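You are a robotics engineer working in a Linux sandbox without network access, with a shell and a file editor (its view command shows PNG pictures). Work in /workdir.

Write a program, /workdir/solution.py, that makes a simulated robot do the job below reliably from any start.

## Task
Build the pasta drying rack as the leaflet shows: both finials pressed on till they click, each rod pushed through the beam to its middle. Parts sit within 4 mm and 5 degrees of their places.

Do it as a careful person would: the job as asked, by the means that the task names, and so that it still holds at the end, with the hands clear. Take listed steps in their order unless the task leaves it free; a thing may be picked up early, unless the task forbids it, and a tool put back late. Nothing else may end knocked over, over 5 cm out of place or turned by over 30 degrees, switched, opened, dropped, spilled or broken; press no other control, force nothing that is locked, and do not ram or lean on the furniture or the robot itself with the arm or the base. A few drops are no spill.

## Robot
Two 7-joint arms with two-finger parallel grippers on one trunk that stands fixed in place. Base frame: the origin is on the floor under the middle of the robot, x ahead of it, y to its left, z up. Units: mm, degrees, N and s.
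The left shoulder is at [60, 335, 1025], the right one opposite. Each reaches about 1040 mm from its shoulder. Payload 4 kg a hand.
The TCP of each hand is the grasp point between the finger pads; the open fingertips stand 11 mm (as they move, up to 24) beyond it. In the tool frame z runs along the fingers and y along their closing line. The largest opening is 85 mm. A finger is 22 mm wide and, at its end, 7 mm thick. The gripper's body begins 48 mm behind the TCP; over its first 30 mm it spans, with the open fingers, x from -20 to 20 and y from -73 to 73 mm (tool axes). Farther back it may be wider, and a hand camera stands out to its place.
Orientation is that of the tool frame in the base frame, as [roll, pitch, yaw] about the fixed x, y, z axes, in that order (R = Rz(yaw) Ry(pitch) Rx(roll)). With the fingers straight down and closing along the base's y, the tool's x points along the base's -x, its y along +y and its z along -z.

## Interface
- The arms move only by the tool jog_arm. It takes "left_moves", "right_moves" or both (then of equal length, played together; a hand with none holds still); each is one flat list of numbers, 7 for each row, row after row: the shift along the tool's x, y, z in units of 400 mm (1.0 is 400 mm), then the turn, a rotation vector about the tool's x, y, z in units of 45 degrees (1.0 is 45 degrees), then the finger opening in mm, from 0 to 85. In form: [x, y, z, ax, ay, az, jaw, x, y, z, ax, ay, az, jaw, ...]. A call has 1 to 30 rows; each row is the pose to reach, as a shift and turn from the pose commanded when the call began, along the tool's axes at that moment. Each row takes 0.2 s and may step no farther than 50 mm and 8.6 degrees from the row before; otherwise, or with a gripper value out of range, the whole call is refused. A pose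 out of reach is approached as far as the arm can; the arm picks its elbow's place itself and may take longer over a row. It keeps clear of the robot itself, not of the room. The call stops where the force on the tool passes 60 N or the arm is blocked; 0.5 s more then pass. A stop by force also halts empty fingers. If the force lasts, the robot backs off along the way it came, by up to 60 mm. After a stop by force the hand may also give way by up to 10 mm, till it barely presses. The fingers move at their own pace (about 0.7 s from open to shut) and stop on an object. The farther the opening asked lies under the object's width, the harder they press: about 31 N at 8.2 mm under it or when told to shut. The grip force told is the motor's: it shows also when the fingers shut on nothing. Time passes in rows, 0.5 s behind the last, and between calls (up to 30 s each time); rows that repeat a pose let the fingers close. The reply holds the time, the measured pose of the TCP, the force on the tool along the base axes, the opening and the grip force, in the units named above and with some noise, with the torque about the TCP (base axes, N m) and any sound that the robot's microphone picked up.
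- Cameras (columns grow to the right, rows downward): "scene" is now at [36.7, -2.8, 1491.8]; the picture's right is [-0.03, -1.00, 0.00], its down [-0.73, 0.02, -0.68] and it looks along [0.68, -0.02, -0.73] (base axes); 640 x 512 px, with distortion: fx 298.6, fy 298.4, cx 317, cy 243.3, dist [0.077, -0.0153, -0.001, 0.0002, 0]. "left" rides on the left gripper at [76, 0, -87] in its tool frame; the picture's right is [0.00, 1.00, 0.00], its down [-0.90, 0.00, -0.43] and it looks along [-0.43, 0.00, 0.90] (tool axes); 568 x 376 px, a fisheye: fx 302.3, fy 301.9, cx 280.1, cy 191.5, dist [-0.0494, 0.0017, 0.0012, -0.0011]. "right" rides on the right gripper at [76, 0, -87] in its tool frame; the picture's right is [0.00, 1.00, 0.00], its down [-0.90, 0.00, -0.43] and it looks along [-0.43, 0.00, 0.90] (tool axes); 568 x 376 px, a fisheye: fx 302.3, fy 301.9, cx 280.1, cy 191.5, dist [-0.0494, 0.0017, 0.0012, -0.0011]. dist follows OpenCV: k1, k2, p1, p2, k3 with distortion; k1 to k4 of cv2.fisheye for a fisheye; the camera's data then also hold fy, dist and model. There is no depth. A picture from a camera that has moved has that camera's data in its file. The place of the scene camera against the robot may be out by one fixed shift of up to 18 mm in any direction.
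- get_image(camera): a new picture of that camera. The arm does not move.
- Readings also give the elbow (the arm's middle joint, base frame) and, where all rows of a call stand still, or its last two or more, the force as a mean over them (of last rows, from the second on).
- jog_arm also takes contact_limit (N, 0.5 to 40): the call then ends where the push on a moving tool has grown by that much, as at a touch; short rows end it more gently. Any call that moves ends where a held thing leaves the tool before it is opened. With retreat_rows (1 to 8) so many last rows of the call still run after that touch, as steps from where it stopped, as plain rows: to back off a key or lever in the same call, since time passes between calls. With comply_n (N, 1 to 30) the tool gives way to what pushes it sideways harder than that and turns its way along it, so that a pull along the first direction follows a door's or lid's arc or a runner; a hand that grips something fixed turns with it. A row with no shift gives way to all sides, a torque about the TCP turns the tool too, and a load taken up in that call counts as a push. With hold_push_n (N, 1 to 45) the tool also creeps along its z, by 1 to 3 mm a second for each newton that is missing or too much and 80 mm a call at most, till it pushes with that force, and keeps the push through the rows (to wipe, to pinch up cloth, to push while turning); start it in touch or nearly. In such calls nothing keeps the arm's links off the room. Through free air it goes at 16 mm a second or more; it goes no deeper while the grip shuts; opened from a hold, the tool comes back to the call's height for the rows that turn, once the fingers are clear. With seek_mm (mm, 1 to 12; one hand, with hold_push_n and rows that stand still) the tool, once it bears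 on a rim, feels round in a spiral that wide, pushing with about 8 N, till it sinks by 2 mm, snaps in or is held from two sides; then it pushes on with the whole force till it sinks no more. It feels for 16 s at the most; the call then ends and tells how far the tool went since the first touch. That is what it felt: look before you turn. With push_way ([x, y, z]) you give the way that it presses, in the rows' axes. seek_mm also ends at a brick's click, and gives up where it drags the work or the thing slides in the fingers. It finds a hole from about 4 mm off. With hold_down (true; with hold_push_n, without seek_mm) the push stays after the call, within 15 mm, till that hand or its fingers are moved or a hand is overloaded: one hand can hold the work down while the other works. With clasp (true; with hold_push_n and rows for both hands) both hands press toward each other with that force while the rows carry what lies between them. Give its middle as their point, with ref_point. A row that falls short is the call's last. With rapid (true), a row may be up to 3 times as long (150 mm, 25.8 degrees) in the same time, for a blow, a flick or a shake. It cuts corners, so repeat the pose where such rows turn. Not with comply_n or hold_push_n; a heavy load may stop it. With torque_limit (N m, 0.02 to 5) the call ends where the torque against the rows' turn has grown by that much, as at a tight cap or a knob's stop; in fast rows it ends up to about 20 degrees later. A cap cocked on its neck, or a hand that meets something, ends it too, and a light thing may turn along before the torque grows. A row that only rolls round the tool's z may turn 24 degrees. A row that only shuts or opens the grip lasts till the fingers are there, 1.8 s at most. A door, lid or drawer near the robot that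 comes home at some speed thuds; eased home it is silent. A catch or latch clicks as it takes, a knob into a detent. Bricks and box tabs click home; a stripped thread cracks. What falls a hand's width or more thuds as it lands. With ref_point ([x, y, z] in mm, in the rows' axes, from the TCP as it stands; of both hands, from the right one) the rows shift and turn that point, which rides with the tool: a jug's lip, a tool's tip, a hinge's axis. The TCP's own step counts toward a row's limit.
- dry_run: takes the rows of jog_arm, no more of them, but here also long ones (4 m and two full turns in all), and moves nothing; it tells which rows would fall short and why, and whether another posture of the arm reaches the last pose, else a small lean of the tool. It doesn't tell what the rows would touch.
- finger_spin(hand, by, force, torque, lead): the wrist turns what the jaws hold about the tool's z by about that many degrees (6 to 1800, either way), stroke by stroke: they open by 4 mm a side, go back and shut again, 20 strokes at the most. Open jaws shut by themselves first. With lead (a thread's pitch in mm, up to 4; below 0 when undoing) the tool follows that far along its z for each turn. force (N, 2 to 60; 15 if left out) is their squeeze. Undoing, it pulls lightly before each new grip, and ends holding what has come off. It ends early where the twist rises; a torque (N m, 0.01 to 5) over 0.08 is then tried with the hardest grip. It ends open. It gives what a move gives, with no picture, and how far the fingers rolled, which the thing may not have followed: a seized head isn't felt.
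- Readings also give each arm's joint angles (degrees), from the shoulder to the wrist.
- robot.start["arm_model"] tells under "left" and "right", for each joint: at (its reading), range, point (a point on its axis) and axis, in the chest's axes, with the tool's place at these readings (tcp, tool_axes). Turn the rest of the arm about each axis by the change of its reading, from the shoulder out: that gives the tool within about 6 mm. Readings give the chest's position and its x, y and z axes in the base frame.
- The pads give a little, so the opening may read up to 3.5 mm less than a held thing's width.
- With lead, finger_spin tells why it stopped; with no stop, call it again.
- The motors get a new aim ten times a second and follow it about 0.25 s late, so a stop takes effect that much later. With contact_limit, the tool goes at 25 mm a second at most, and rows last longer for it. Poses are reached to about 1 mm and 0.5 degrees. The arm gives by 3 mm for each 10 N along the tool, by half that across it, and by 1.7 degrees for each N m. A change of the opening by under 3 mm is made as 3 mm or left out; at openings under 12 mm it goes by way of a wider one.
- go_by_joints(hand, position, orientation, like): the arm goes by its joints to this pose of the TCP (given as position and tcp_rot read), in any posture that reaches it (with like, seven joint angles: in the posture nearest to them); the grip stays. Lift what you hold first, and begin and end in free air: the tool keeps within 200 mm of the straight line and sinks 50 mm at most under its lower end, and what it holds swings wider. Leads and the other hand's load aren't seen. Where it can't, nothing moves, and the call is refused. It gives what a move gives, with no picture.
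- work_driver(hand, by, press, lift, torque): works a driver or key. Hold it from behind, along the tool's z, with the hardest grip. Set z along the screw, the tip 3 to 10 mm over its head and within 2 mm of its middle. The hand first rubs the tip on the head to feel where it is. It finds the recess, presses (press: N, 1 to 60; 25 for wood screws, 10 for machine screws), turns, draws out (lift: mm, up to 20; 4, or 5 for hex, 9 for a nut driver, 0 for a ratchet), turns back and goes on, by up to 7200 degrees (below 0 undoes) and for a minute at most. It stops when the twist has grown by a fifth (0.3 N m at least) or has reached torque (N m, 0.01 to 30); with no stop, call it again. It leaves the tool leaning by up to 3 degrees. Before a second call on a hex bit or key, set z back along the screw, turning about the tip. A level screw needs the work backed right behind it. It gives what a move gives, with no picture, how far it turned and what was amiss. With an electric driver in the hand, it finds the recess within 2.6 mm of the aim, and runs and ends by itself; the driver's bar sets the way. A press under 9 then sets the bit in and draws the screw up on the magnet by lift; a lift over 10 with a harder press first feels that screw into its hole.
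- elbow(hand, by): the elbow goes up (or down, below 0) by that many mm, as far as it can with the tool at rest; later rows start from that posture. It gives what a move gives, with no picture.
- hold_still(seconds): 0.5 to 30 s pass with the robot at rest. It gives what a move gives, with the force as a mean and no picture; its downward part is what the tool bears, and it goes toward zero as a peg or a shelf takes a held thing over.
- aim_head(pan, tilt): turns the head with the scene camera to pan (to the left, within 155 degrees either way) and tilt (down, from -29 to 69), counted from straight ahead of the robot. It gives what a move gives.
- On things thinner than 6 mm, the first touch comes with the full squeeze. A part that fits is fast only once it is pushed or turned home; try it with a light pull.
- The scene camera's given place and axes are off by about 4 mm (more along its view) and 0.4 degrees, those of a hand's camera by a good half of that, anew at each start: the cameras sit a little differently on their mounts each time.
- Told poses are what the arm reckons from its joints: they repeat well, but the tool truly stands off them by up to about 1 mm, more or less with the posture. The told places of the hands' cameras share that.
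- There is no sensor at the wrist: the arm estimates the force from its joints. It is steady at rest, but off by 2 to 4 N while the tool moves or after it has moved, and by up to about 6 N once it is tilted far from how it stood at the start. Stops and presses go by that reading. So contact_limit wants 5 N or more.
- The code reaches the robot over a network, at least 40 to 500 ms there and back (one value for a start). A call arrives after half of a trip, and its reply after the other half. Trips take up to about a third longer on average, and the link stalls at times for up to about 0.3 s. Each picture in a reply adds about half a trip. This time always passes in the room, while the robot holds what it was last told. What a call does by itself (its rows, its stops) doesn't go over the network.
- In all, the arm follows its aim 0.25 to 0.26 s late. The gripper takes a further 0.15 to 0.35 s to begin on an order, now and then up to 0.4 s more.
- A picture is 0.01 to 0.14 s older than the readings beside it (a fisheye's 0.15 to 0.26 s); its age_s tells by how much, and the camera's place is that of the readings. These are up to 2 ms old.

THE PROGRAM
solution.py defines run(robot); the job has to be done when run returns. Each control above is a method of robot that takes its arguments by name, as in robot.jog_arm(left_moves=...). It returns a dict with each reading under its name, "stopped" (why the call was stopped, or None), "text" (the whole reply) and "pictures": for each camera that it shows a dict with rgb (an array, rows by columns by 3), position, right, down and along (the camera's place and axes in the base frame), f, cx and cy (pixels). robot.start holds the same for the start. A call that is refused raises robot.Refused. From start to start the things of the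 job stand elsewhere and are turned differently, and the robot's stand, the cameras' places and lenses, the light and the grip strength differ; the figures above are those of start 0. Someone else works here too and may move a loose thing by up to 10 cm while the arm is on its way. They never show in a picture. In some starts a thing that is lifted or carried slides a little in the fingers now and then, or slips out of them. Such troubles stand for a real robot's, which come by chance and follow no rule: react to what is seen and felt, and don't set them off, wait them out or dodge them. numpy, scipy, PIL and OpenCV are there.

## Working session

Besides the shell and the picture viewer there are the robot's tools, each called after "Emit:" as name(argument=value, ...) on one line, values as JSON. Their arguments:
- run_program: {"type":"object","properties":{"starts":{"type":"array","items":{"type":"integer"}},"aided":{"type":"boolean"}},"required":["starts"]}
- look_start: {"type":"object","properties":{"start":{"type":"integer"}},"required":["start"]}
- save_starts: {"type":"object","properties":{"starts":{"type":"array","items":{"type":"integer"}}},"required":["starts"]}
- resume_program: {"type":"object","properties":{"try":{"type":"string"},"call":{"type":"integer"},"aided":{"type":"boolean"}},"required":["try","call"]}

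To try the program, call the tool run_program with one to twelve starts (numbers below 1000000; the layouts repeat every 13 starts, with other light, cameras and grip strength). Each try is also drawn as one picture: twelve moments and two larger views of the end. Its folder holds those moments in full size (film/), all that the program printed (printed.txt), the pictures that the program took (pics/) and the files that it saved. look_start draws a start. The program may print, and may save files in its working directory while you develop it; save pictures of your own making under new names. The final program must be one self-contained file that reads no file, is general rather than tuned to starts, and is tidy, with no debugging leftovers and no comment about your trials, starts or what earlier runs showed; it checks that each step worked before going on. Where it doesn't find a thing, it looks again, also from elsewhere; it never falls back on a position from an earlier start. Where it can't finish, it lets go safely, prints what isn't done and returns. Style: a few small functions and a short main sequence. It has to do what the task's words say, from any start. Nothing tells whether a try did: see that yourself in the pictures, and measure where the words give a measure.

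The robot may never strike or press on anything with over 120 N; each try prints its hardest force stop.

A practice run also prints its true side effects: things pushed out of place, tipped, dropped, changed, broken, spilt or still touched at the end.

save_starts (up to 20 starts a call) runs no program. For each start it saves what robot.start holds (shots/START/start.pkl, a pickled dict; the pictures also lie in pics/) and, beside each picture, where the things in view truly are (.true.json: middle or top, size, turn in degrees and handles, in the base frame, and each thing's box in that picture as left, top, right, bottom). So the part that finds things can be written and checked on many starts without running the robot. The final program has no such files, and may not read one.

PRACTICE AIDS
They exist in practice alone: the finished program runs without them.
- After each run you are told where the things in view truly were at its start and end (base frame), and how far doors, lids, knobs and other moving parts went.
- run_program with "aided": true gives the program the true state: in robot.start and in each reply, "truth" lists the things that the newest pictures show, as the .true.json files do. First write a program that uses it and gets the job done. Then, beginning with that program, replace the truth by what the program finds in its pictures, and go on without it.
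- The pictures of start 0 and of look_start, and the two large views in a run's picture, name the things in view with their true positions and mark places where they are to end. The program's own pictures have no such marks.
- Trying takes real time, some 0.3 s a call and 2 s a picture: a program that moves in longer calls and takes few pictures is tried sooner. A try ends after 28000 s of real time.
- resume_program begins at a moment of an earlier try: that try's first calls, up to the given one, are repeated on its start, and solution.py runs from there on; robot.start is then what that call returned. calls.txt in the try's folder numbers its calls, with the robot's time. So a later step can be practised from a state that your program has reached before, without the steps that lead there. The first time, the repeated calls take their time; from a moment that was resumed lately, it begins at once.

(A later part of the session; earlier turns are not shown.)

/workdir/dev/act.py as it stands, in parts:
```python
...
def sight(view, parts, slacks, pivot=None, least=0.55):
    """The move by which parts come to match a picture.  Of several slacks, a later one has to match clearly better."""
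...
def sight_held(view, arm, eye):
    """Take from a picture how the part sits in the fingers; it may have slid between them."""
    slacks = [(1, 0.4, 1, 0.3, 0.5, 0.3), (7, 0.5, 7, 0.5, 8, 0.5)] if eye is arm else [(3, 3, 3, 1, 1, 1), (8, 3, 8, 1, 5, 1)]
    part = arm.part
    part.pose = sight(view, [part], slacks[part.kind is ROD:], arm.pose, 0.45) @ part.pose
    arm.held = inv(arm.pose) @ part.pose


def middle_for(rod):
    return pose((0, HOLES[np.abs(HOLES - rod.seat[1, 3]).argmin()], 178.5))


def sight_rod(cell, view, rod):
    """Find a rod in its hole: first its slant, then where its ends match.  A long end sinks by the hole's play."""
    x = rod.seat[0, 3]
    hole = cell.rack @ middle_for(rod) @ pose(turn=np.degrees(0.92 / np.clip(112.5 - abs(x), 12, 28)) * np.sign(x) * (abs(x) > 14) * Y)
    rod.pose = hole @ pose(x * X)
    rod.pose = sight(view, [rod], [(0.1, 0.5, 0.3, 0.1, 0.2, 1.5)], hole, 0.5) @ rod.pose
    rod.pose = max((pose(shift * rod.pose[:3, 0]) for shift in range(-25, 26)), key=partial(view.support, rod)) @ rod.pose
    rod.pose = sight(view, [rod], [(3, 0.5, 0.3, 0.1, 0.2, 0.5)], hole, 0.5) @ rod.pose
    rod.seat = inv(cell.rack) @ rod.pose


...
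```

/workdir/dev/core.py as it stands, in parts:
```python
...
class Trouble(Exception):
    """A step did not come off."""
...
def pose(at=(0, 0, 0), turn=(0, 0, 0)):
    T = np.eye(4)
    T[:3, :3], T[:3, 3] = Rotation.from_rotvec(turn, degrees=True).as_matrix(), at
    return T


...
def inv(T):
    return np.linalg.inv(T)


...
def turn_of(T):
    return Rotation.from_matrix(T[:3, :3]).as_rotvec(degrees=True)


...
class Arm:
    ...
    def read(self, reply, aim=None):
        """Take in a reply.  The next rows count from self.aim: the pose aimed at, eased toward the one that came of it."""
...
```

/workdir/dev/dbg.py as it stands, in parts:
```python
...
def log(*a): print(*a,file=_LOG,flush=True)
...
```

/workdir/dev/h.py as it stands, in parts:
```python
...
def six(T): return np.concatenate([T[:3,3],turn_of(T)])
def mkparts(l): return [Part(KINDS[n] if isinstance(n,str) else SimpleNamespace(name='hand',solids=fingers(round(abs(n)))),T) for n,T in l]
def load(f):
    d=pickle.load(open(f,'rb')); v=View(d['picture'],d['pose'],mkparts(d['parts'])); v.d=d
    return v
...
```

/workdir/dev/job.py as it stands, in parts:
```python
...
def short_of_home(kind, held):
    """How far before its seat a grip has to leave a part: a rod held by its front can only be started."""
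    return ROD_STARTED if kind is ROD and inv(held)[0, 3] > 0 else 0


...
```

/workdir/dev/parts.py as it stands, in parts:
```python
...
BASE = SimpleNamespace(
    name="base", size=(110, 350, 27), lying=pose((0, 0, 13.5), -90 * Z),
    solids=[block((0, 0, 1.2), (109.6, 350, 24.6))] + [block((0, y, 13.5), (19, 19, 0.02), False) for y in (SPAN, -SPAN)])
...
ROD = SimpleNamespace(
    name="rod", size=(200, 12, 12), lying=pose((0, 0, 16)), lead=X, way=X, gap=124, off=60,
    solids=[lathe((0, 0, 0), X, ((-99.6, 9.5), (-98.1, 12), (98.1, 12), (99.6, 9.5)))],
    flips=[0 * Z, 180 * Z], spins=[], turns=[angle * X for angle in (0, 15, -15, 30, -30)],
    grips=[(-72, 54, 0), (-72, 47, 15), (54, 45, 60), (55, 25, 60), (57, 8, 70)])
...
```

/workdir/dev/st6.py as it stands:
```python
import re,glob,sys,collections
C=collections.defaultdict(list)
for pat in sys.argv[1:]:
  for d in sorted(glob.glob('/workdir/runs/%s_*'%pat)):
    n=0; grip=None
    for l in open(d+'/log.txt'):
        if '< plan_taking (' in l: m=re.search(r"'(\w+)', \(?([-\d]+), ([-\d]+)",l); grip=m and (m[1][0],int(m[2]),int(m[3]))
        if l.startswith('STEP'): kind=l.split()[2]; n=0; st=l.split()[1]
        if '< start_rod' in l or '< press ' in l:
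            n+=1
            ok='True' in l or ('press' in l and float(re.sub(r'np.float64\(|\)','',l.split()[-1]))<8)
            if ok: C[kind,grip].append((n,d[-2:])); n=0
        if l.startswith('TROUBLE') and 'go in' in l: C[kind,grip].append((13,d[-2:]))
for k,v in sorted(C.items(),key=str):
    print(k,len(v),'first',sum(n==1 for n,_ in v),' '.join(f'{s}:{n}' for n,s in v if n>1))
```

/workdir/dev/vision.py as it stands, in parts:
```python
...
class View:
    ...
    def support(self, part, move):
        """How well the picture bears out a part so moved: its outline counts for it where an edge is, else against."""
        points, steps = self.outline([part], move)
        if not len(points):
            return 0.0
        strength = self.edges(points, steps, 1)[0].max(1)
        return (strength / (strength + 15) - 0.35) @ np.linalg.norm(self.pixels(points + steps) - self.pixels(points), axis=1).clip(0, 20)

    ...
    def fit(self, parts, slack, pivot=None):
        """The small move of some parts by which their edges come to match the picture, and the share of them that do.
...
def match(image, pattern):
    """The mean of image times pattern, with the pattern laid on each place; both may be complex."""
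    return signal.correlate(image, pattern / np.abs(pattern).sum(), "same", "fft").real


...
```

```bash
cd /workdir; cat dev/dbg.py; cat dev/h.py; cat dev/t73.py; cat dev/t70.py; cat dev/lg.sh; ls runs | tail -50
```

```text
import pickle,time,traceback
_LOG=open('log.txt','w')
def log(*a): print(*a,file=_LOG,flush=True)
def LOG(a, tag, extra=''):
    r = a.reply; h = a.side
    more = {k: v for k, v in r.items() if k not in ('stopped', 'text', 't', 'truth', 'pictures') and not k.startswith(('left_', 'right_', 'chest', 'head', 'left joints', 'right joints', 'stopped'))}
    log(f"  {r['t']:6.1f} {h[0]} {tag} {r[h+'_position']} F{r[h+'_force']} w{r[h+'_width']}/{r[h+'_finger_force']} q{np.round(a.q).astype(int).tolist()} {extra} {(r['stopped'] or '')[:220]} {more or ''}")
def _wrap(cls, name, after):
    old = getattr(cls, name)
    def new(self, *a, **k):
        try: out = old(self, *a, **k)
        except Exception as e:
            log('  EXC', name, type(e).__name__, str(e)[:150], np.round(a[0]).astype(int).tolist() if name=='swing' else ''); raise
        after(self, out, a, k); return out
    setattr(cls, name, new)
def r1(v,n=1): return np.round(v,n).tolist()
def six(T): return np.concatenate([T[:3,3],turn_of(T)])
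_wrap(Arm, 'swing', lambda s, o, a, k: LOG(s, 'gbj', 'dq %d'%np.abs(a[0]-s.q).max()+(' to%s'%np.round(a[0]).astype(int).tolist())*bool(np.abs(a[0]-s.q).max()>7)))
_wrap(Arm, 'move', lambda s, o, a, k: LOG(s, 'move', ('e%s'%r1(six(inv(a[0])@s.pose)) if a and a[0] is not None else '')+(' cl' if 'contact_limit' in k else '')))
NV=[0]
_init=View.__init__
def _vinit(self,picture,*a,**k):
    _init(self,picture,*a,**k); self.picture=picture; self.number=NV[0]; NV[0]+=1
View.__init__=_vinit
_fit=View.fit
def _vfit(self,parts,slack,pivot=None):
    t=time.process_time(); M,share=_fit(self,parts,slack,pivot); t=time.process_time()-t
    P=pose(parts[0].pose[:3,3]) if pivot is None else pivot
    name=getattr(parts[0].kind,'name','pads')+('+%d'%(len(parts)-1) if len(parts)>1 else '')
    log(f"     fit v{self.number} {name} s{slack[0]} share {share:.2f} d{r1(six(inv(P)@M@P))} at {r1((M@parts[0].pose)[:3,3])} {t:.1f}s")
    if not hasattr(self,'fits'): self.fits=[]
    self.fits.append(dict(name=name,parts=desc(parts),move=M,slack=slack,pivot=pivot,share=share,others=desc([p for p in self.parts if p not in parts])))
    save(self)
    return M,share
View.fit=_vfit
def desc(parts): return [(getattr(p.kind,'name',None) or float(p.kind.solids[0].corners[:,1].min()*2),p.pose) for p in parts]
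def save(v):
    pickle.dump(dict(picture=v.picture,pose=v.pose,fits=getattr(v,'fits',[]),parts=desc(v.parts)),open('v%03d.pkl'%v.number,'wb'))
_wrap(Cell,'look',lambda s,o,a,k:(log('     look v%d'%o.number),save(o)))

class Counted:
    def __init__(s,r): s.r=r; s.n=0; s.start=r.start; s.Refused=r.Refused; s.truth=None
    def __getattr__(s,name):
        def call(**k):
            s.n+=1; out=getattr(s.r,name)(**k)
            if name=='get_image' and 'truth' in out:
                s.truth=out['truth']; log('      T',truthline(out['truth']))
            if name in('hold_still','get_image') and 'heard' in out: log('   HEARD',out['heard'])
            return out
        return call
WANT=lambda t:t['centre'][2]>775 and t['name'].split()[-1] in('beam','rod','finial')
def resumed(robot,s,step):
    now=dict(robot.start); robot.start.update(pickle.load(open(f'/workdir/shots/{s}/start.pkl','rb')))
    c=Cell(robot)
    for a in c.arms: a.read(robot.hold_still(seconds=0.5))
    far=pose((3000,0,0))
    c.built=[Part(BASE,far,np.eye(4))]+[Part(k,far,seat) for k,seat in STEPS[:step]]
    c.place_rack(c.table@pose((315,590,753.5)))
    c.survey()
    return c

def truthline(truth):
    beam=[t for t in truth if t['name'].endswith('beam') and abs(t['centre'][2]-932)<4]; out=[]; xs=[]
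    for t in truth:
        n=t['name'].split()[-1]
        if n=='rod' and beam and abs(t['centre'][2]-932)<3:
            a=heading(beam[0]['yaw']-90); a=a*np.sign(a[0]+1e-9); d=np.subtract(t['centre'],beam[0]['centre'])
            if abs(d@a)<20: xs.append('%.0f:%.1f'%(d@np.cross(Z,a),d@a)); continue
        if t['centre'][2]>775 and n in('beam','rod','finial','upright') and not(n=='upright' and beam) or n=='base':
            out.append(f"{n[:3]} {[int(v) for v in t['centre']]} {int(t['yaw'])} {t['tilt']}")
    return ' | '.join(out)+' X '+' '.join(xs)
_build_in=build_in
def build_in(cell,kind,seat):
    log('STEP',[s is seat for _,s in STEPS].index(True),kind.name,cell.robot.n)
    try: return _build_in(cell,kind,seat)
    except (Trouble,cell.robot.Refused) as e: log('TROUBLE',type(e).__name__,str(e)[:200],[f.name for f in traceback.extract_tb(e.__traceback__) if f.name not in('new','call')][2:]); raise
def _note(name,after=None):
    old=globals()[name]
    def new(*a,**k):
        log('  >',name); out=old(*a,**k)
        if after: log('  <',name,after(out,a))
        return out
    globals()[name]=new
for _n in('nudge_rod','shift_rod','press_home','hand_over','put_down','slide_rod','line_up','withdraw'): _note(_n)
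_note('sight_seated',lambda o,a:r1(six(o))); _note('start_rod',lambda o,a:o); _note('press',lambda o,a:o); _note('overlook',lambda o,a:(o.side,r1(six(inv(a[0].rack)@o.pose),0)))
_note('refine',lambda o,a:(round(o,2),a[1].lie is a[1].kind,r1(six(a[1].pose),0)))
_note('recover',lambda o,a:o[0] and r1(six(inv(a[0].rack)@o[0].pose)))
_finish=finish
def finish(cell):
    log('STEP 13 finish',cell.robot.n)
    try: return _finish(cell)
    except (Trouble,cell.robot.Refused) as e: log('TROUBLE',type(e).__name__,str(e)[:200]); raise
_note('plan_taking',lambda o,a:o and (o.arm.side,o.grip,r1(six(o.at)),r1(turn_of(o.roll),0),"relay"*(a[2] is None)))
_wrap(Cell,'survey',lambda s,o,a,k:log('  SURVEY',r1(six(s.rack)),[(p.kind.name[:3],*r1(p.pose[:3,3],0)) for p in s.loose]))
_run=run
def run(robot):
    robot=Counted(robot); _run(robot); log('END',robot.n)
import sys,pickle,glob,json,time,os,re
sys.path.insert(0,'/workdir/dev')
exec(''.join(open('/workdir/dev/%s%s.py'%(os.environ.get('SRC',''),n)).read() for n in ('core','parts','vision','job','act')))
from lay import things
np.set_printoptions(precision=2,suppress=True,linewidth=200)
KINDS={k.name:k for k in (BASE,UPRIGHT,BEAM,FINIAL,ROD)}; KINDS['pads']=OPEN_PADS
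LIES=[BASE,UPRIGHT,BEAM,FINIAL,ROD,TIPPED_BEAM,TIPPED_FINIAL,UPTURNED_FINIAL,BARE_ROD]; BEAM.tipped,FINIAL.tipped,ROD.tipped=TIPPED_BEAM,TIPPED_FINIAL,BARE_ROD
def lieno(p): return [l is p.lie for l in LIES].index(True)
def start(s): return pickle.load(open(f'/workdir/shots/{s}/start.pkl','rb'))
def draw(v,items,sc=1.6,crop=None,label=''):
    im=cv2.resize(np.clip(v.rgb,0,255).astype(np.uint8)[...,::-1],None,fx=sc,fy=sc,interpolation=cv2.INTER_CUBIC)
    for parts,move,col in items:
        p,_=v.outline(parts,move)
        if len(p):
          for u in (v.pixels(p)+.5)*sc-.5: cv2.circle(im,(int(u[0]*16),int(u[1]*16)),14,col,-1,cv2.LINE_AA,4)
    if crop: im=im[int(crop[1]*sc):int(crop[3]*sc),int(crop[0]*sc):int(crop[2]*sc)].copy()
    cv2.putText(im,str(label),(5,20),0,0.7,(0,255,255),2)
    return im
def show(ims,cols):
    h=max(i.shape[0] for i in ims); w=max(i.shape[1] for i in ims); rows=(len(ims)+cols-1)//cols
    M=np.zeros((rows*h,cols*w,3),np.uint8)
    for k,i in enumerate(ims): M[k//cols*h:k//cols*h+i.shape[0],k%cols*w:k%cols*w+i.shape[1]]=i
    cv2.imwrite('/workdir/pics/a.png',M)
def six(T): return np.concatenate([T[:3,3],turn_of(T)])
def mkparts(l): return [Part(KINDS[n] if isinstance(n,str) else SimpleNamespace(name='hand',solids=fingers(round(abs(n)))),T) for n,T in l]
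def load(f):
    d=pickle.load(open(f,'rb')); v=View(d['picture'],d['pose'],mkparts(d['parts'])); v.d=d
    return v
class FakeRobot:
    class Refused(Exception): pass
    def __init__(self,s): self.start=start(s)
def fake(s,log=False):
    """Cell whose arms move by the model alone."""
    c=Cell.__new__(Cell); r=c.robot=FakeRobot(s); c.loose=[]; c.built=[]; c.setbacks=0
    c.arms=L,R=Arm(r,'left'),Arm(r,'right'); L.other,R.other=R,L
    c.table=find_table([View(r.start['pictures']['scene'])]); c.berth=25; c.fixed=furniture(c.table,25); c.path=[]
    def setq(a,q):
        a.q=q; (at,),(Rm,),_,_=a.forward(q[None]); a.pose=frame(at,Rm[:,2],Rm[:,0]); c.path.append((a.side[0],*at.round().astype(int).tolist()))
        if a.part: a.part.pose=a.pose@a.held
    for a in c.arms: a.swing=lambda q,a=a:setq(a,q)
    c.setq=setq
    return c
from h import *
for pat in sys.argv[1:]:
  for d in sorted(glob.glob('/workdir/runs/%s_*'%pat)):
    grip=None; out=[]; zg=None
    for l in open(d+'/log.txt'):
        m=re.search(r"< plan_taking \('(\w)\w+', \(?([-\d]+), ([-\d]+).*?\[([-\d.]+), ([-\d.]+), ([-\d.]+)",l)
        if m: grip=(m[1],int(m[2]),int(m[3])); zg=None; on=float(m[6])>753; out.append('|') if out and out[-1]!='|' else 0
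        m=re.search(r' move \[[^,]*, [^,]*, ([\d.]+)\].* w11\.',l)
        if m and zg is None: zg=float(m[1])
        m=re.search(r'fit v(\d+) beam\+2 s1 share \S+ d(\[[^]]*\])',l)
        if m and grip[1]>0 and on:
            D=pickle.load(open(d+'/v%03d.pkl'%int(m[1]),'rb')); H=D['parts'][grip[0]=='r'][1]; rod=D['parts'][2][1]
            rack=[T for n,T in D['parts'] if n=='base'][0]
            tip=apply(H@pose(turn=-grip[2]*Y),(100-grip[1],0,zg-756)); seen=apply(rod,(100,0,0))
            ok=eval(m[2])[4]<1.0
            if not out or out[-1]=='|': out.append('%s%d rz%.1f p%.1f d%.1f'%(grip[0],grip[2],rack[2,3]-753.5,np.degrees(np.arcsin(rod[2,0])-np.arcsin((H@pose(turn=-grip[2]*Y))[2,0])),seen[2]-tip[2]))
            out.append(('*%.1f' if ok else '%.1f')%(tip[2]-932))
    if out: print(d[14:17],d.split('start')[1],*out)
from h import *
import sys
run=sys.argv[1]; ims=[]
for n in sys.argv[2:]:
    v=load(f'/workdir/runs/{run}/v{int(n):03d}.pkl'); items=[]
    for f in v.d['fits'][-1:]:
        items.append((mkparts(f['parts']),f['move'],(0,0,255)))
    if os.environ.get('RAW'): items=[]
    ims.append(draw(v,items,float(os.environ.get('SC',1.6)),label=n))
show(ims,2)
#!/bin/sh
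# lg.sh run from to : compact log between STEP numbers
awk -v a="$2" -v b="$3" '/^STEP/{s=$2} s!=""&&s>=a&&s<=b' /workdir/runs/$1/log.txt | grep -v ' gbj \|look v' | sed 's/ q\[[^]]*\]//; s/, /,/g; s/  */ /g' | cut -c1-${4:-170}
029_start58
029_start59
029_start60
029_start61
031_start62
031_start63
031_start64
031_start65
031_start66
031_start67
031_start68
031_start69
031_start70
031_start71
031_start72
031_start73
033_start73
036_start70
036_start73
036_start74
036_start75
036_start76
036_start77
036_start78
036_start79
036_start80
036_start81
036_start82
036_start83
038_start78
039_start71
039_start78
039_start84
039_start85
039_start86
039_start87
039_start88
039_start89
039_start90
039_start91
041_start103
041_start104
041_start92
041_start93
041_start94
041_start95
041_start96
041_start97
041_start98
041_start99
```

```bash
cd /workdir/dev; python t73.py 031 036 039 041; cd ..; python dev/st6.py 031 036 039 041 | tail -50
```

```text
031 62 r25 rz0.3 p0.9 d1.7 0.1 -1.9 0.3 -2.6 1.5 | r25 rz0.2 p-0.4 d1.3 *-0.8 | r25 rz0.6 p0.0 d1.1 0.9 *0.4
031 64 l25 rz-0.0 p2.0 d1.8 -0.4 -0.5 *-0.7 | l25 rz0.4 p1.7 d2.5 -0.5 -1.5 -0.5 -4.1 *-0.8 | l25 rz0.3 p1.7 d2.7 -2.6 -1.0 *-0.2 | l25 rz0.6 p2.1 d2.2 -0.1 -0.1 *-0.6 | l25 rz0.4 p1.2 d2.2 -0.3 -1.4 *-0.4 |
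031 65 r25 rz0.8 p2.1 d2.1 -0.9 0.4 0.7 -2.8 1.3 -3.3 0.4 0.3 0.4 -1.9 1.0 -3.4 0.4 0.5 *0.4 | r25 rz0.7 p0.7 d2.2 -0.3 -0.1 0.9 -3.6 *0.5 | r25 rz0.4 p1.9 d2.6 -2.1 -1.8 0.2 -3.2 *0.2
031 71 l25 rz-0.1 p-0.1 d-0.5 *0.6 |
036 73 r45 rz1.1 p0.5 d1.4 *-0.3 | r45 rz1.0 p1.3 d2.3 *-0.6 | r25 rz0.7 p0.8 d2.7 0.4 0.3 0.7 -2.1 0.5 0.1 *0.1
036 75 r25 rz0.8 p-1.3 d1.5 *0.7 | r25 rz1.1 p-0.3 d0.9 0.9 *-0.1 | r25 rz1.2 p-0.2 d0.6 *1.0 | r25 rz1.5 p-1.8 d-0.9 2.3 1.6 4.3 1.3 1.8 2.9 2.9 -0.4 2.7 4.0 2.3 -0.4 *1.0
036 77 l8 rz0.5 p-1.0 d-0.4 1.6 1.8 3.0 *1.0 | l25 rz-0.0 p1.2 d0.6 *-0.2 | l25 rz0.1 p1.5 d1.3 *-0.3 | l25 rz-0.0 p0.2 d0.2 *0.5 | l45 rz0.4 p0.5 d0.0 *1.1 |
036 81 r45 rz0.6 p1.7 d1.4 1.0 *0.1
039 71 l25 rz0.2 p0.6 d-0.4 *0.9 | r25 rz0.4 p1.9 d1.1 *-0.3 | r25 rz0.7 p1.0 d1.1 *0.2 | r25 rz0.3 p1.8 d1.6 *-0.5 | r25 rz0.7 p1.3 d1.0 *0.1
039 84 l25 rz0.5 p-0.8 d2.2 *-0.2 | r25 rz0.0 p-0.1 d0.9 *0.4 | r25 rz0.3 p0.7 d1.4 *-0.5 | r25 rz0.3 p-0.8 d0.4 *0.5 | r25 rz-0.0 p-0.9 d1.2 0.2 *0.1
039 86 r25 rz0.4 p-0.3 d-1.5 1.7 2.3 4.5 *0.6 | r45 rz0.4 p1.6 d-0.1 1.3 *0.6 | r25 rz0.3 p-0.5 d-1.3 1.5 1.7 5.3 1.7 4.2 4.0 6.5 *0.4 | r25 rz0.4 p1.6 d1.1 *0.1
039 88 r25 rz0.7 p-1.9 d-0.7 1.4 2.3 3.6 *0.4 | r25 rz0.4 p-2.1 d0.3 *0.8 | r25 rz0.7 p-2.0 d-0.6 1.8 *1.1 | r25 rz0.4 p-0.8 d1.7 *0.1
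039 90 l25 rz-0.3 p-0.0 d-0.9 1.7 1.4 3.1 *0.9 | l25 rz-0.0 p-0.1 d0.3 *1.1 | l25 rz0.3 p1.9 d1.1 -0.1 -0.1 0.8 *-1.6 | l25 rz0.6 p0.1 d-0.1 1.6 0.2 -0.8 -1.4 1.6 -1.7 -0.6 -0.2 2.0 -3.0 -0.1 2.0 -1.2 -3.1 |
039 91 r25 rz0.0 p-2.0 d-1.8 1.8 3.8 5.1 1.7 3.7 5.8 6.7 *1.1 | r25 rz0.1 p-0.9 d-1.1 1.9 1.2 4.1 *0.6 | r25 rz-0.4 p-1.6 d-1.0 1.4 1.6 3.9 *0.4 | r25 rz0.0 p0.2 d-1.7 2.1 2.2 4.9 1.5 3.0 5.5 6.2 *0.6
041 103 l8 rz-0.7 p2.1 d-0.4 0.4 -0.0 | l25 rz-0.1 p2.2 d1.5 *-1.5 | l25 rz1.0 p-1.0 d-1.4 *3.0 | l8 rz-0.3 p-0.2 d-2.2 1.9 1.6 3.0 *0.8 | l45 rz-0.9 p-1.4 d-0.8 *0.6 |
041 104 r25 rz0.2 p2.9 d2.2 *-1.0 | r25 rz0.3 p-1.4 d1.1 *0.2 | r25 rz-0.1 p-0.4 d2.2 -0.3 0.1 *0.2 | r25 rz0.0 p1.1 d2.2 -0.4 0.3 *-0.0
041 97 r25 rz-0.3 p-0.4 d-1.2 1.2 2.3 4.2 0.8 | r25 rz0.6 p-1.8 d-2.1 2.8 4.0 5.6 1.6 2.9 4.4 6.8 *0.7 | r25 rz0.3 p-0.8 d-0.5 *1.2 | r25 rz0.6 p-1.7 d-1.2 1.8 2.0 4.0 *0.8
041 98 r45 rz0.4 p1.2 d0.4 1.4
041 99 r45 rz-0.3 p-0.6 d-0.2 0.9 *-0.2 | r45 rz-0.2 p-0.7 d-0.8 *0.5 | r45 rz0.2 p-1.3 d-1.6 2.0 1.1 2.2 1.0 *0.3
('beam', ('l', -10, 30)) 5 first 3 90:13 90:10
('beam', ('l', -10, 45)) 5 first 5 
('beam', ('r', -10, 10)) 21 first 21 
('beam', ('r', -10, 30)) 1 first 1 
('beam', ('r', -10, 45)) 8 first 8 
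('finial', ('l', 0, 35)) 54 first 53 89:2
('finial', ('r', 0, 35)) 32 first 32 
('finial', ('r', 0, 48)) 1 first 1 
('finish', ('r', 55, 25)) 2 first 2 
('rod', ('l', -72, 47)) 38 first 28 63:2 63:3 63:3 64:5 68:2 81:3 78:5 91:2 03:2 97:2
('rod', ('l', -72, 54)) 117 first 105 63:3 63:3 63:3 64:3 68:3 68:3 68:3 69:2 69:3 73:2 87:2 94:8
('rod', ('l', 54, 45)) 2 first 2 
('rod', ('l', 55, 25)) 19 first 10 64:3 64:5 64:3 64:3 64:3 90:4 90:4 90:13 90:3
('rod', ('l', 57, 8)) 2 first 0 77:4 03:4
('rod', ('r', -72, 47)) 52 first 47 66:5 71:2 72:2 95:4 96:2
('rod', ('r', -72, 54)) 58 first 47 62:2 62:3 66:2 66:3 69:5 71:2 74:2 87:2 88:3 93:2 97:2
('rod', ('r', 54, 45)) 8 first 4 81:2 86:2 99:2 99:5
('rod', ('r', 55, 25)) 40 first 17 62:5 62:2 65:13 65:3 65:5 65:5 73:7 75:2 75:13 84:2 86:4 86:8 88:4 88:2 91:8 91:4 91:4 91:8 04:3 04:3 97:4 97:8 97:4
('upright', ('l', -15, 32)) 18 first 17 90:2
('upright', ('l', -15, 45)) 23 first 19 66:2 67:2 79:2 83:2
('upright', ('r', -15, 32)) 25 first 22 72:3 87:2 91:3
('upright', ('r', -15, 45)) 10 first 9 70:2
```

```bash
cd /workdir; grep -n "STEP\|TROUBLE" runs/041_start98/log.txt | head -60
```

```text
153:STEP 0 upright 24
198:STEP 1 upright 48
242:TROUBLE Trouble the right hand has lost its part ['insert', 'lower', '_drop', 'move', 'read']
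777:STEP 1 upright 122
799:STEP 2 beam 128
816:TROUBLE Trouble the right hand has lost its part ['fetch', 'fetch', 'back_out', 'move', 'read']
952:STEP 2 beam 154
1029:STEP 3 finial 198
1067:TROUBLE Trouble the finial is not where it was ['fetch', 'fetch', 'grip_part']
1198:STEP 3 finial 222
1286:STEP 4 finial 256
1353:TROUBLE Trouble the right hand has lost its part ['insert', 'lower', '_drop', 'move', 'read']
1583:STEP 4 finial 330
1627:STEP 5 rod 350
1678:STEP 6 rod 380
1732:STEP 7 rod 413
1783:STEP 8 rod 443
1834:STEP 9 rod 473
1878:TROUBLE Trouble the left hand has lost its part ['insert', 'slide_rod', '_drop', 'move', 'read']
2008:STEP 9 rod 549
2067:STEP 10 rod 569
2115:STEP 11 rod 596
2163:STEP 12 rod 623
2225:TROUBLE Trouble the fingers missed the rod ['set_right', 'shift_rod', 'grip_part', 'grasp']
2248:STEP 12 rod 676
2299:TROUBLE Trouble the fingers missed the rod ['set_right', 'shift_rod', 'grip_part', 'grasp']
2322:STEP 12 rod 713
2374:TROUBLE Trouble the fingers missed the rod ['set_right', 'shift_rod', 'grip_part', 'grasp']
2397:STEP 12 rod 749
2446:TROUBLE Trouble the fingers missed the rod ['set_right', 'shift_rod', 'grip_part', 'grasp']
2468:STEP 12 rod 783
2520:TROUBLE Trouble the fingers missed the rod ['set_right', 'shift_rod', 'grip_part', 'grasp']
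2543:STEP 12 rod 818
2596:TROUBLE Trouble the fingers missed the rod ['set_right', 'shift_rod', 'grip_part', 'grasp']
2619:STEP 12 rod 853
2668:TROUBLE Trouble the fingers missed the rod ['set_right', 'shift_rod', 'grip_part', 'grasp']
```

```bash
cd /workdir; mkdir -p dev/old/v9; cp dev/core.py dev/parts.py dev/vision.py dev/job.py dev/act.py dev/old/v9/; sed -n 2185,2226p runs/041_start98/log.txt | grep -v ' gbj ' | sed 's/ q\[[^]]*\]//; s/, /,/g; s/  */ /g' | cut -c1-150; cd dev; SC=1.3 python t70.py 041_start98 111 112 113 114
```

```text
 > line_up
 1270.6 r move [777.9,-282.8,944.0] F[1.8,2.6,1.5] w11.6/28.0 e[-0.1,-0.3,0.9,-0.0,0.2,0.1] 
 look v110
 fit v110 base+5 s2 share 0.88 d[-0.3,0.2,0.4,-0.2,-0.1,0.1] at [833.7,-153.2,753.9] 0.2s
 fit v110 base+5 s6 share 0.89 d[-0.3,0.1,0.4,-0.2,-0.1,0.1] at [833.7,-153.2,753.9] 0.2s
 fit v110 rod s7 share 0.73 d[-0.8,-0.1,1.4,-0.0,-0.6,0.0] at [727.5,-283.3,932.6] 0.0s
 1273.3 r move [782.2,-284.0,945.4] F[1.4,3.6,1.6] w11.6/27.9 e[0.1,0.5,0.1,0.0,0.0,-0.1] 
 > start_rod
 1274.6 r move [797.2,-281.6,945.7] F[0.6,2.1,2.9] w11.6/27.5 e[0.3,0.2,0.2,0.1,-0.0,-0.1] cl 
 look v111
 fit v111 beam+2 s1 share 0.88 d[0.5,0.3,0.2,0.0,1.2,0.1] at [837.8,-151.8,932.5] 0.1s
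 1277.0 r move [805.1,-280.2,946.6] F[-2.0,2.3,2.4] w11.6/28.2 e[0.0,-0.5,-1.0,0.1,-0.0,-0.1] cl 
 < start_rod True
 1278.2 r move [805.6,-280.1,945.1] F[1.3,3.0,1.6] w27.5/0.0 
 1280.3 r move [735.5,-330.4,1015.5] F[1.6,3.2,2.3] w27.5/0.0 e[-0.1,-0.0,-0.1,0.0,0.0,0.1] 
 look v112
 fit v112 base+5 s2 share 0.87 d[0.1,-0.0,0.2,-0.2,-0.2,0.0] at [833.8,-153.2,753.7] 0.2s
 fit v112 base+5 s6 share 0.87 d[0.2,-0.1,0.3,-0.2,-0.2,0.0] at [833.9,-153.3,753.8] 0.2s
 > sight_seated
 fit v112 rod s0.1 share 0.61 d[0.0,-0.1,-0.0,0.0,-0.0,5.4] at [756.6,-289.4,927.1] 0.0s
 fit v112 rod s3 share 0.73 d[-0.3,0.2,0.0,0.0,-0.0,0.2] at [780.6,-283.6,928.5] 0.0s
 < sight_seated [-70.6,-122.3,174.6,-0.2,-3.2,5.6]
 > shift_rod
 1285.4 r move [705.1,-302.2,975.2] F[0.0,1.8,2.4] w27.5/0.1 e[-0.2,0.6,0.4,-0.2,-0.2,-0.1] 
 look v113
 fit v113 base+5 s2 share 0.88 d[-0.0,0.3,0.1,-0.2,-0.2,0.1] at [833.8,-152.9,753.6] 0.3s
 fit v113 base+5 s6 share 0.88 d[0.0,0.2,0.2,-0.2,-0.2,0.1] at [833.8,-153.0,753.7] 0.3s
 fit v113 rod s0.1 share 0.72 d[-0.0,0.0,-0.0,-0.0,-0.0,0.3] at [779.9,-277.0,930.0] 0.0s
 fit v113 rod s3 share 0.79 d[-0.0,0.1,-0.0,-0.0,-0.0,0.0] at [755.2,-280.7,929.1] 0.0s
 1288.2 r move [679.0,-292.1,977.6] F[1.6,2.3,1.9] w27.5/0.0 e[-0.4,0.1,0.0,-0.0,-0.2,0.1] 
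 look v114
 fit v114 base+5 s2 share 0.93 d[-0.0,-0.3,-0.0,-0.2,-0.2,0.1] at [833.8,-153.2,753.5] 0.2s
 fit v114 base+5 s6 share 0.93 d[0.0,-0.4,0.1,-0.2,-0.3,0.0] at [833.8,-153.3,753.6] 0.3s
 fit v114 rod s0.1 share 0.65 d[-0.0,0.2,-0.0,0.0,-0.0,0.2] at [755.4,-280.7,926.9] 0.0s
 fit v114 rod s3 share 0.69 d[-0.5,0.1,-0.0,0.0,-0.0,0.1] at [753.9,-280.9,926.8] 0.0s
 1290.8 r move [676.7,-291.6,973.9] F[1.9,2.4,1.9] w27.5/0.0 e[-0.1,-0.7,0.0,-0.1,-0.4,-0.1] 
 1292.9 r move [679.5,-292.4,935.3] F[1.2,3.1,2.0] w27.5/0.1 e[-0.2,0.4,0.8,0.1,-0.1,0.1] cl 
 1294.2 r move [679.5,-292.4,935.2] F[1.3,3.1,2.0] w0.0/22.7 
 1295.4 r move [679.5,-292.4,935.3] F[1.3,3.1,2.0] w27.9/0.1 
TROUBLE Trouble the fingers missed the rod ['set_right','shift_rod','grip_part','grasp']
 > withdraw
```

View /workdir/pics/a.png

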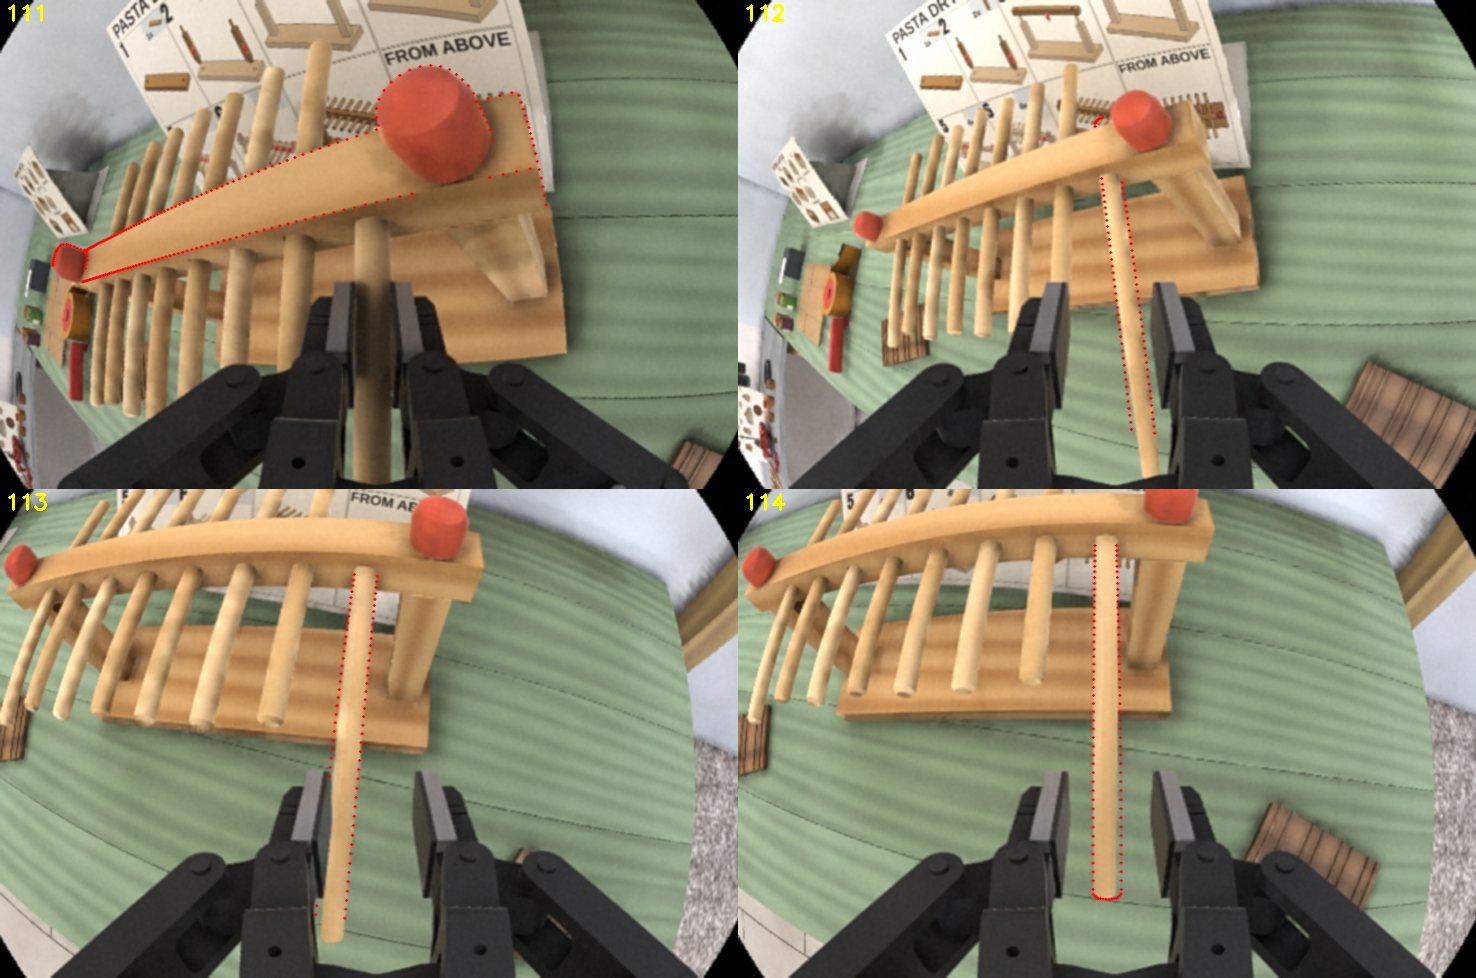

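```bash
cd /workdir/dev && python - <<'EOF'
s=open('act.py').read()
def rep(a,b):
    global s
    assert s.count(a)==1,a
    s=s.replace(a,b)
rep('''    slacks = [(1, 0.4, 1, 0.3, 0.5, 0.3), (7, 0.5, 7, 0.5, 8, 0.5)] if eye is arm else [(3, 3, 3, 1, 1, 1), (8, 3, 8, 1, 5, 1)]
    part = arm.part
    part.pose = sight(view, [part], slacks[part.kind is ROD:], arm.pose, 0.45) @ part.pose
    arm.held = inv(arm.pose) @ part.pose
''','''    part, pivot, slacks = arm.part, arm.pose, [(1, 0.4, 1, 0.3, 0.5, 0.3), (7, 0.5, 7, 0.5, 8, 0.5)]
    if eye is not arm:
        slacks = [(3, 3, 3, 1, 1, 1), (8, 3, 8, 1, 5, 1)]
    elif short_of_home(part.kind, arm.held):  # seen from above, a rod's height is known better from how it was taken
        pivot, slacks[0] = pose(arm.pose[:3, 3], turn_of(part.pose)), (7, 0.5, 0.4, 0.1, 0.4, 0.5)
    elif part.kind is ROD:
        slacks = slacks[1:]
    part.pose = sight(view, [part], slacks, pivot, 0.45) @ part.pose
    arm.held = inv(arm.pose) @ part.pose
''')
rep('''def sight_rod(cell, view, rod):
    """Find a rod in its hole: first its slant, then where its ends match.  A long end sinks by the hole's play."""
    x = rod.seat[0, 3]
    hole = cell.rack @ middle_for(rod) @ pose(turn=np.degrees(0.92 / np.clip(112.5 - abs(x), 12, 28)) * np.sign(x) * (abs(x) > 14) * Y)
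    rod.pose = hole @ pose(x * X)
    rod.pose = sight(view, [rod], [(0.1, 0.5, 0.3, 0.1, 0.2, 1.5)], hole, 0.5) @ rod.pose
    rod.pose = max((pose(shift * rod.pose[:3, 0]) for shift in range(-25, 26)), key=partial(view.support, rod)) @ rod.pose
    rod.pose = sight(view, [rod], [(3, 0.5, 0.3, 0.1, 0.2, 0.5)], hole, 0.5) @ rod.pose
    rod.seat = inv(cell.rack) @ rod.pose
''','''def fit_rod(cell, view, rod, x):
    """Fit a rod that is about x off its middle: first its slant, then where its ends match; gives the support and the pose.
    A long end sinks by the hole's play, the more the less of the rod is inside."""
    inside = np.clip(112.5 - abs(x), 3, 28)
    play, middle, reach = np.degrees(0.92 / inside), np.sign(x) * (14 - inside / 2), int(min(2 * inside, 25))
    hole = cell.rack @ middle_for(rod) @ pose(middle * X, play * np.sign(x) * (abs(x) > 14) * Y)
    rod.pose = hole @ pose((x - middle) * X)
    rod.pose = sight(view, [rod], [(0.1, 0.5, 0.3, 0.1, play / 10, max(play / 2, 1.5))], hole, 0.5) @ rod.pose
    rod.pose = max((pose(shift * rod.pose[:3, 0]) for shift in range(-reach, reach + 1)), key=partial(view.support, rod)) @ rod.pose
    rod.pose = sight(view, [rod], [(3, 0.5, 0.3, 0.1, play / 10, 0.5)], hole, 0.5) @ rod.pose
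    return view.support(rod, np.eye(4)), rod.pose


def sight_rod(cell, view, rod):
    """Find a rod in its hole; one that stands far out may also hang by its very tip."""
    x, fits = rod.seat[0, 3], []
    for guess in [x] + [-106, -109] * (x < -60):
        with suppress(Trouble):
            fits.append(fit_rod(cell, view, rod, guess))
    if not fits:
        raise Trouble("the rod is not where it should be")
    rod.pose = max(fits, key=lambda fit: fit[0])[1]
    rod.seat = inv(cell.rack) @ rod.pose
''')
open('act.py','w').write(s)
EOF
cat > t74.py <<'EOF'
from h import *
# replay sight_rod on logged views in which a rod stood far out
for pat in sys.argv[1:]:
  for d in sorted(glob.glob('/workdir/runs/%s*'%pat)):
    out=[]
    for n in sorted({int(m) for m in re.findall(r'fit v(\d+) rod s0.1',open(d+'/log.txt').read())}):
        v=load(d+'/v%03d.pkl'%n); F=v.d['fits']; 
        f=[f for f in F if f['name']=='rod'][0]
        v.parts=mkparts(f['others']); rack=[p.pose for p in v.parts if p.kind is BASE][0]
        rod=mkparts(f['parts'])[0]; rod.seat=inv(rack)@rod.pose; x=rod.seat[0,3]
        if x>-60: continue
        v.parts.append(rod); c=SimpleNamespace(rack=rack); res=[]
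        for g in (x,-106,-109):
            try: s,T=fit_rod(c,v,rod,g); L=six(inv(rack)@T); res.append((s,L[0],L[4],L[5]))
            except Trouble: res.append((-999,0,0,0))
        res=np.array(res); k=res[:,0].argmax()
        if k or os.environ.get('ALL'): out.append('\n   v%d x%.0f '%(n,x)+' | '.join('%.0f x%.0f p%.0f y%.0f'%tuple(r) for r in res))
        else: out.append('%.0f/%.0f'%(res[0,1],res[0,0]-res[1:,0].max()))
    if out: print(d[14:],*out,flush=True)
EOF
time python t74.py 041 039
```

```text
041_start103 -82/4 
   v89 x-82 164 x-91 p-2 y-1 | 165 x-103 p-8 y-1 | 140 x-114 p-13 y-2 -92/3 -81/3 -93/7 -94/2 -75/6 -75/6 -82/1 -95/5 -97/4 
   v124 x-95 142 x-95 p-3 y-1 | 143 x-111 p-8 y-1 | 126 x-113 p-14 y-1 
   v125 x-95 163 x-97 p-3 y-1 | 164 x-104 p-7 y-1 | -999 x0 p0 y0 -75/4 -96/2 -99/1 -66/27 -66/24
041_start104 -113/2 
   v85 x-113 104 x-100 p-18 y-0 | 170 x-96 p-8 y0 | -999 x0 p0 y0 -95/4 -82/5 -93/4 
   v94 x-93 191 x-93 p-3 y0 | 191 x-96 p-7 y0 | 151 x-101 p-15 y-0 -82/3 -94/3 -95/2 -82/5 -94/6 -95/3
041_start93 -70/15 -70/25 -86/1 -86/10
041_start94 -64/29 -64/25 -79/12 -79/15
041_start95 -60/35 -60/28
041_start96 -76/15 -76/18
041_start97 -81/9 -81/14 -74/16 -74/21 -81/5 
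   v103 x-81 151 x-96 p-2 y-0 | 152 x-105 p-7 y0 | 122 x-107 p-15 y0 -100/1 -80/6 -103/3 -96/5 -95/8 -69/27 -69/21 -82/1 
   v144 x-82 168 x-94 p-2 y-0 | 170 x-98 p-7 y-0 | 133 x-104 p-15 y0 -95/0 -80/6 -104/9 
   v159 x-103 170 x-101 p-5 y-2 | 171 x-102 p-8 y-2 | 141 x-106 p-15 y-2 -100/1
041_start98 
   v112 x-96 132 x-70 p-3 y6 | 134 x-111 p-9 y4 | 134 x-108 p-16 y1 
   v113 x-71 131 x-85 p-2 y0 | 144 x-112 p-8 y0 | 164 x-108 p-16 y0 
   v114 x-95 172 x-97 p-3 y-0 | 202 x-100 p-9 y-0 | 203 x-106 p-16 y-0 
   v119 x-93 107 x-92 p-3 y-6 | 113 x-97 p-8 y-4 | 112 x-106 p-16 y-1 
   v120 x-92 158 x-96 p-3 y-1 | 185 x-99 p-8 y-0 | 191 x-106 p-16 y-0 
   v121 x-96 143 x-97 p-3 y-0 | 186 x-100 p-9 y-0 | 191 x-105 p-16 y-0 
   v126 x-82 136 x-84 p-2 y-4 | 140 x-92 p-9 y-3 | 140 x-106 p-17 y-0 
   v127 x-84 132 x-93 p-2 y-1 | 195 x-97 p-8 y-0 | 199 x-105 p-16 y-0 
   v128 x-93 145 x-96 p-3 y0 | 193 x-99 p-8 y0 | 200 x-105 p-16 y-0 
   v133 x-96 144 x-97 p-3 y-3 | 147 x-100 p-9 y-2 | 147 x-106 p-16 y-0 
   v134 x-97 146 x-98 p-3 y-1 | 196 x-100 p-9 y-1 | 200 x-106 p-16 y-0 
   v135 x-98 165 x-98 p-4 y-0 | 198 x-101 p-9 y0 | 205 x-106 p-16 y-0 
   v140 x-90 138 x-91 p-2 y-3 | 142 x-96 p-9 y-2 | 141 x-106 p-17 y-0 
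   v141 x-91 139 x-95 p-2 y-1 | 200 x-99 p-8 y-0 | 200 x-106 p-16 y-0 
   v142 x-95 144 x-97 p-3 y0 | 195 x-100 p-9 y-0 | 198 x-106 p-16 y-0 
   v147 x-83 144 x-83 p-2 y-0 | 146 x-92 p-9 y-1 | 146 x-107 p-17 y-0 
   v148 x-83 144 x-92 p-2 y-1 | 203 x-97 p-9 y-0 | 207 x-104 p-16 y-0 
   v149 x-92 140 x-96 p-3 y-1 | 192 x-99 p-9 y-0 | 195 x-106 p-16 y-0 
   v154 x-89 150 x-90 p-2 y-1 | 153 x-96 p-9 y-1 | 153 x-107 p-17 y-0 
   v155 x-90 146 x-95 p-2 y-0 | 198 x-98 p-8 y-0 | 200 x-105 p-16 y-0
041_start99 -72/1 -90/8 -96/1 -96/1 -76/2 -98/3 -101/1 
   v112 x-101 173 x-101 p-4 y-0 | 174 x-102 p-8 y-0 | 146 x-106 p-14 y-0 -77/5 -91/7 -94/2 -94/3
039_start71 -110/2 
   v51 x-105 162 x-101 p-7 y0 | 164 x-101 p-7 y0 | 152 x-106 p-15 y0 
   v52 x-100 165 x-100 p-4 y0 | 165 x-102 p-7 y0 | 128 x-106 p-15 y1 
   v60 x-95 159 x-95 p-3 y-0 | 159 x-106 p-7 y-0 | 156 x-116 p-11 y-0 -96/3 -96/0 -96/1 -96/0 -95/1 -95/2 -97/1
039_start84 -82/4 -104/0 
   v48 x-104 168 x-102 p-6 y-0 | 168 x-102 p-7 y-0 | 156 x-106 p-15 y0 
   v49 x-101 170 x-101 p-4 y0 | 170 x-102 p-8 y0 | 138 x-106 p-15 y0 -82/1 -94/1 -95/4 -113/1 -95/5 -95/7 
   v74 x-95 125 x-81 p-3 y-1 | 126 x-99 p-8 y-4 | 122 x-112 p-14 y-8 -103/4 -101/2 -101/1 -81/2 
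   v86 x-106 172 x-96 p-8 y-1 | 174 x-96 p-8 y-1 | 133 x-99 p-15 y-2 -95/4
039_start86 -82/1 -104/5 
   v60 x-103 150 x-102 p-5 y0 | 150 x-103 p-8 y0 | 129 x-107 p-14 y0 -102/1 
   v69 x-95 111 x-77 p-3 y0 | 111 x-110 p-8 y-2 | 110 x-104 p-14 y-6 -99/0 -100/2 -100/2 -81/5 -96/2 
   v94 x-96 151 x-95 p-3 y0 | 151 x-98 p-8 y0 | 110 x-103 p-15 y1 -82/4 
   v102 x-82 148 x-93 p-2 y-0 | 148 x-97 p-8 y0 | 108 x-112 p-15 y-0 -94/1
039_start88 
   v64 x-96 122 x-81 p-3 y-2 | 123 x-101 p-7 y-5 | 118 x-111 p-14 y-9 -96/9 -81/1 -106/1 -104/0 -103/4 -81/0 -103/4 -102/2 -102/1 
   v92 x-94 116 x-112 p-3 y-0 | 117 x-106 p-8 y-0 | 110 x-111 p-14 y-1 
   v93 x-108 -999 x0 p0 y0 | 144 x-96 p-8 y-0 | 121 x-99 p-15 y-0 -95/5
039_start90 -81/2 -97/1 -100/4 -82/5 -92/4 -94/2 -82/3 -93/8 -94/12 -82/1 -97/2 -99/5
039_start91 -81/3 
   v72 x-80 145 x-95 p-2 y-2 | 145 x-111 p-7 y-2 | 115 x-109 p-15 y-2 -103/1 -103/2 -82/4 
   v87 x-82 169 x-104 p-2 y-0 | 170 x-112 p-8 y-0 | 131 x-108 p-15 y0 -102/2 -102/1 -81/4 -105/3 -102/2 -101/2 -81/4 -95/6 -96/1
real	1m10.719s
user	2m13.549s
sys	0m0.283s
```

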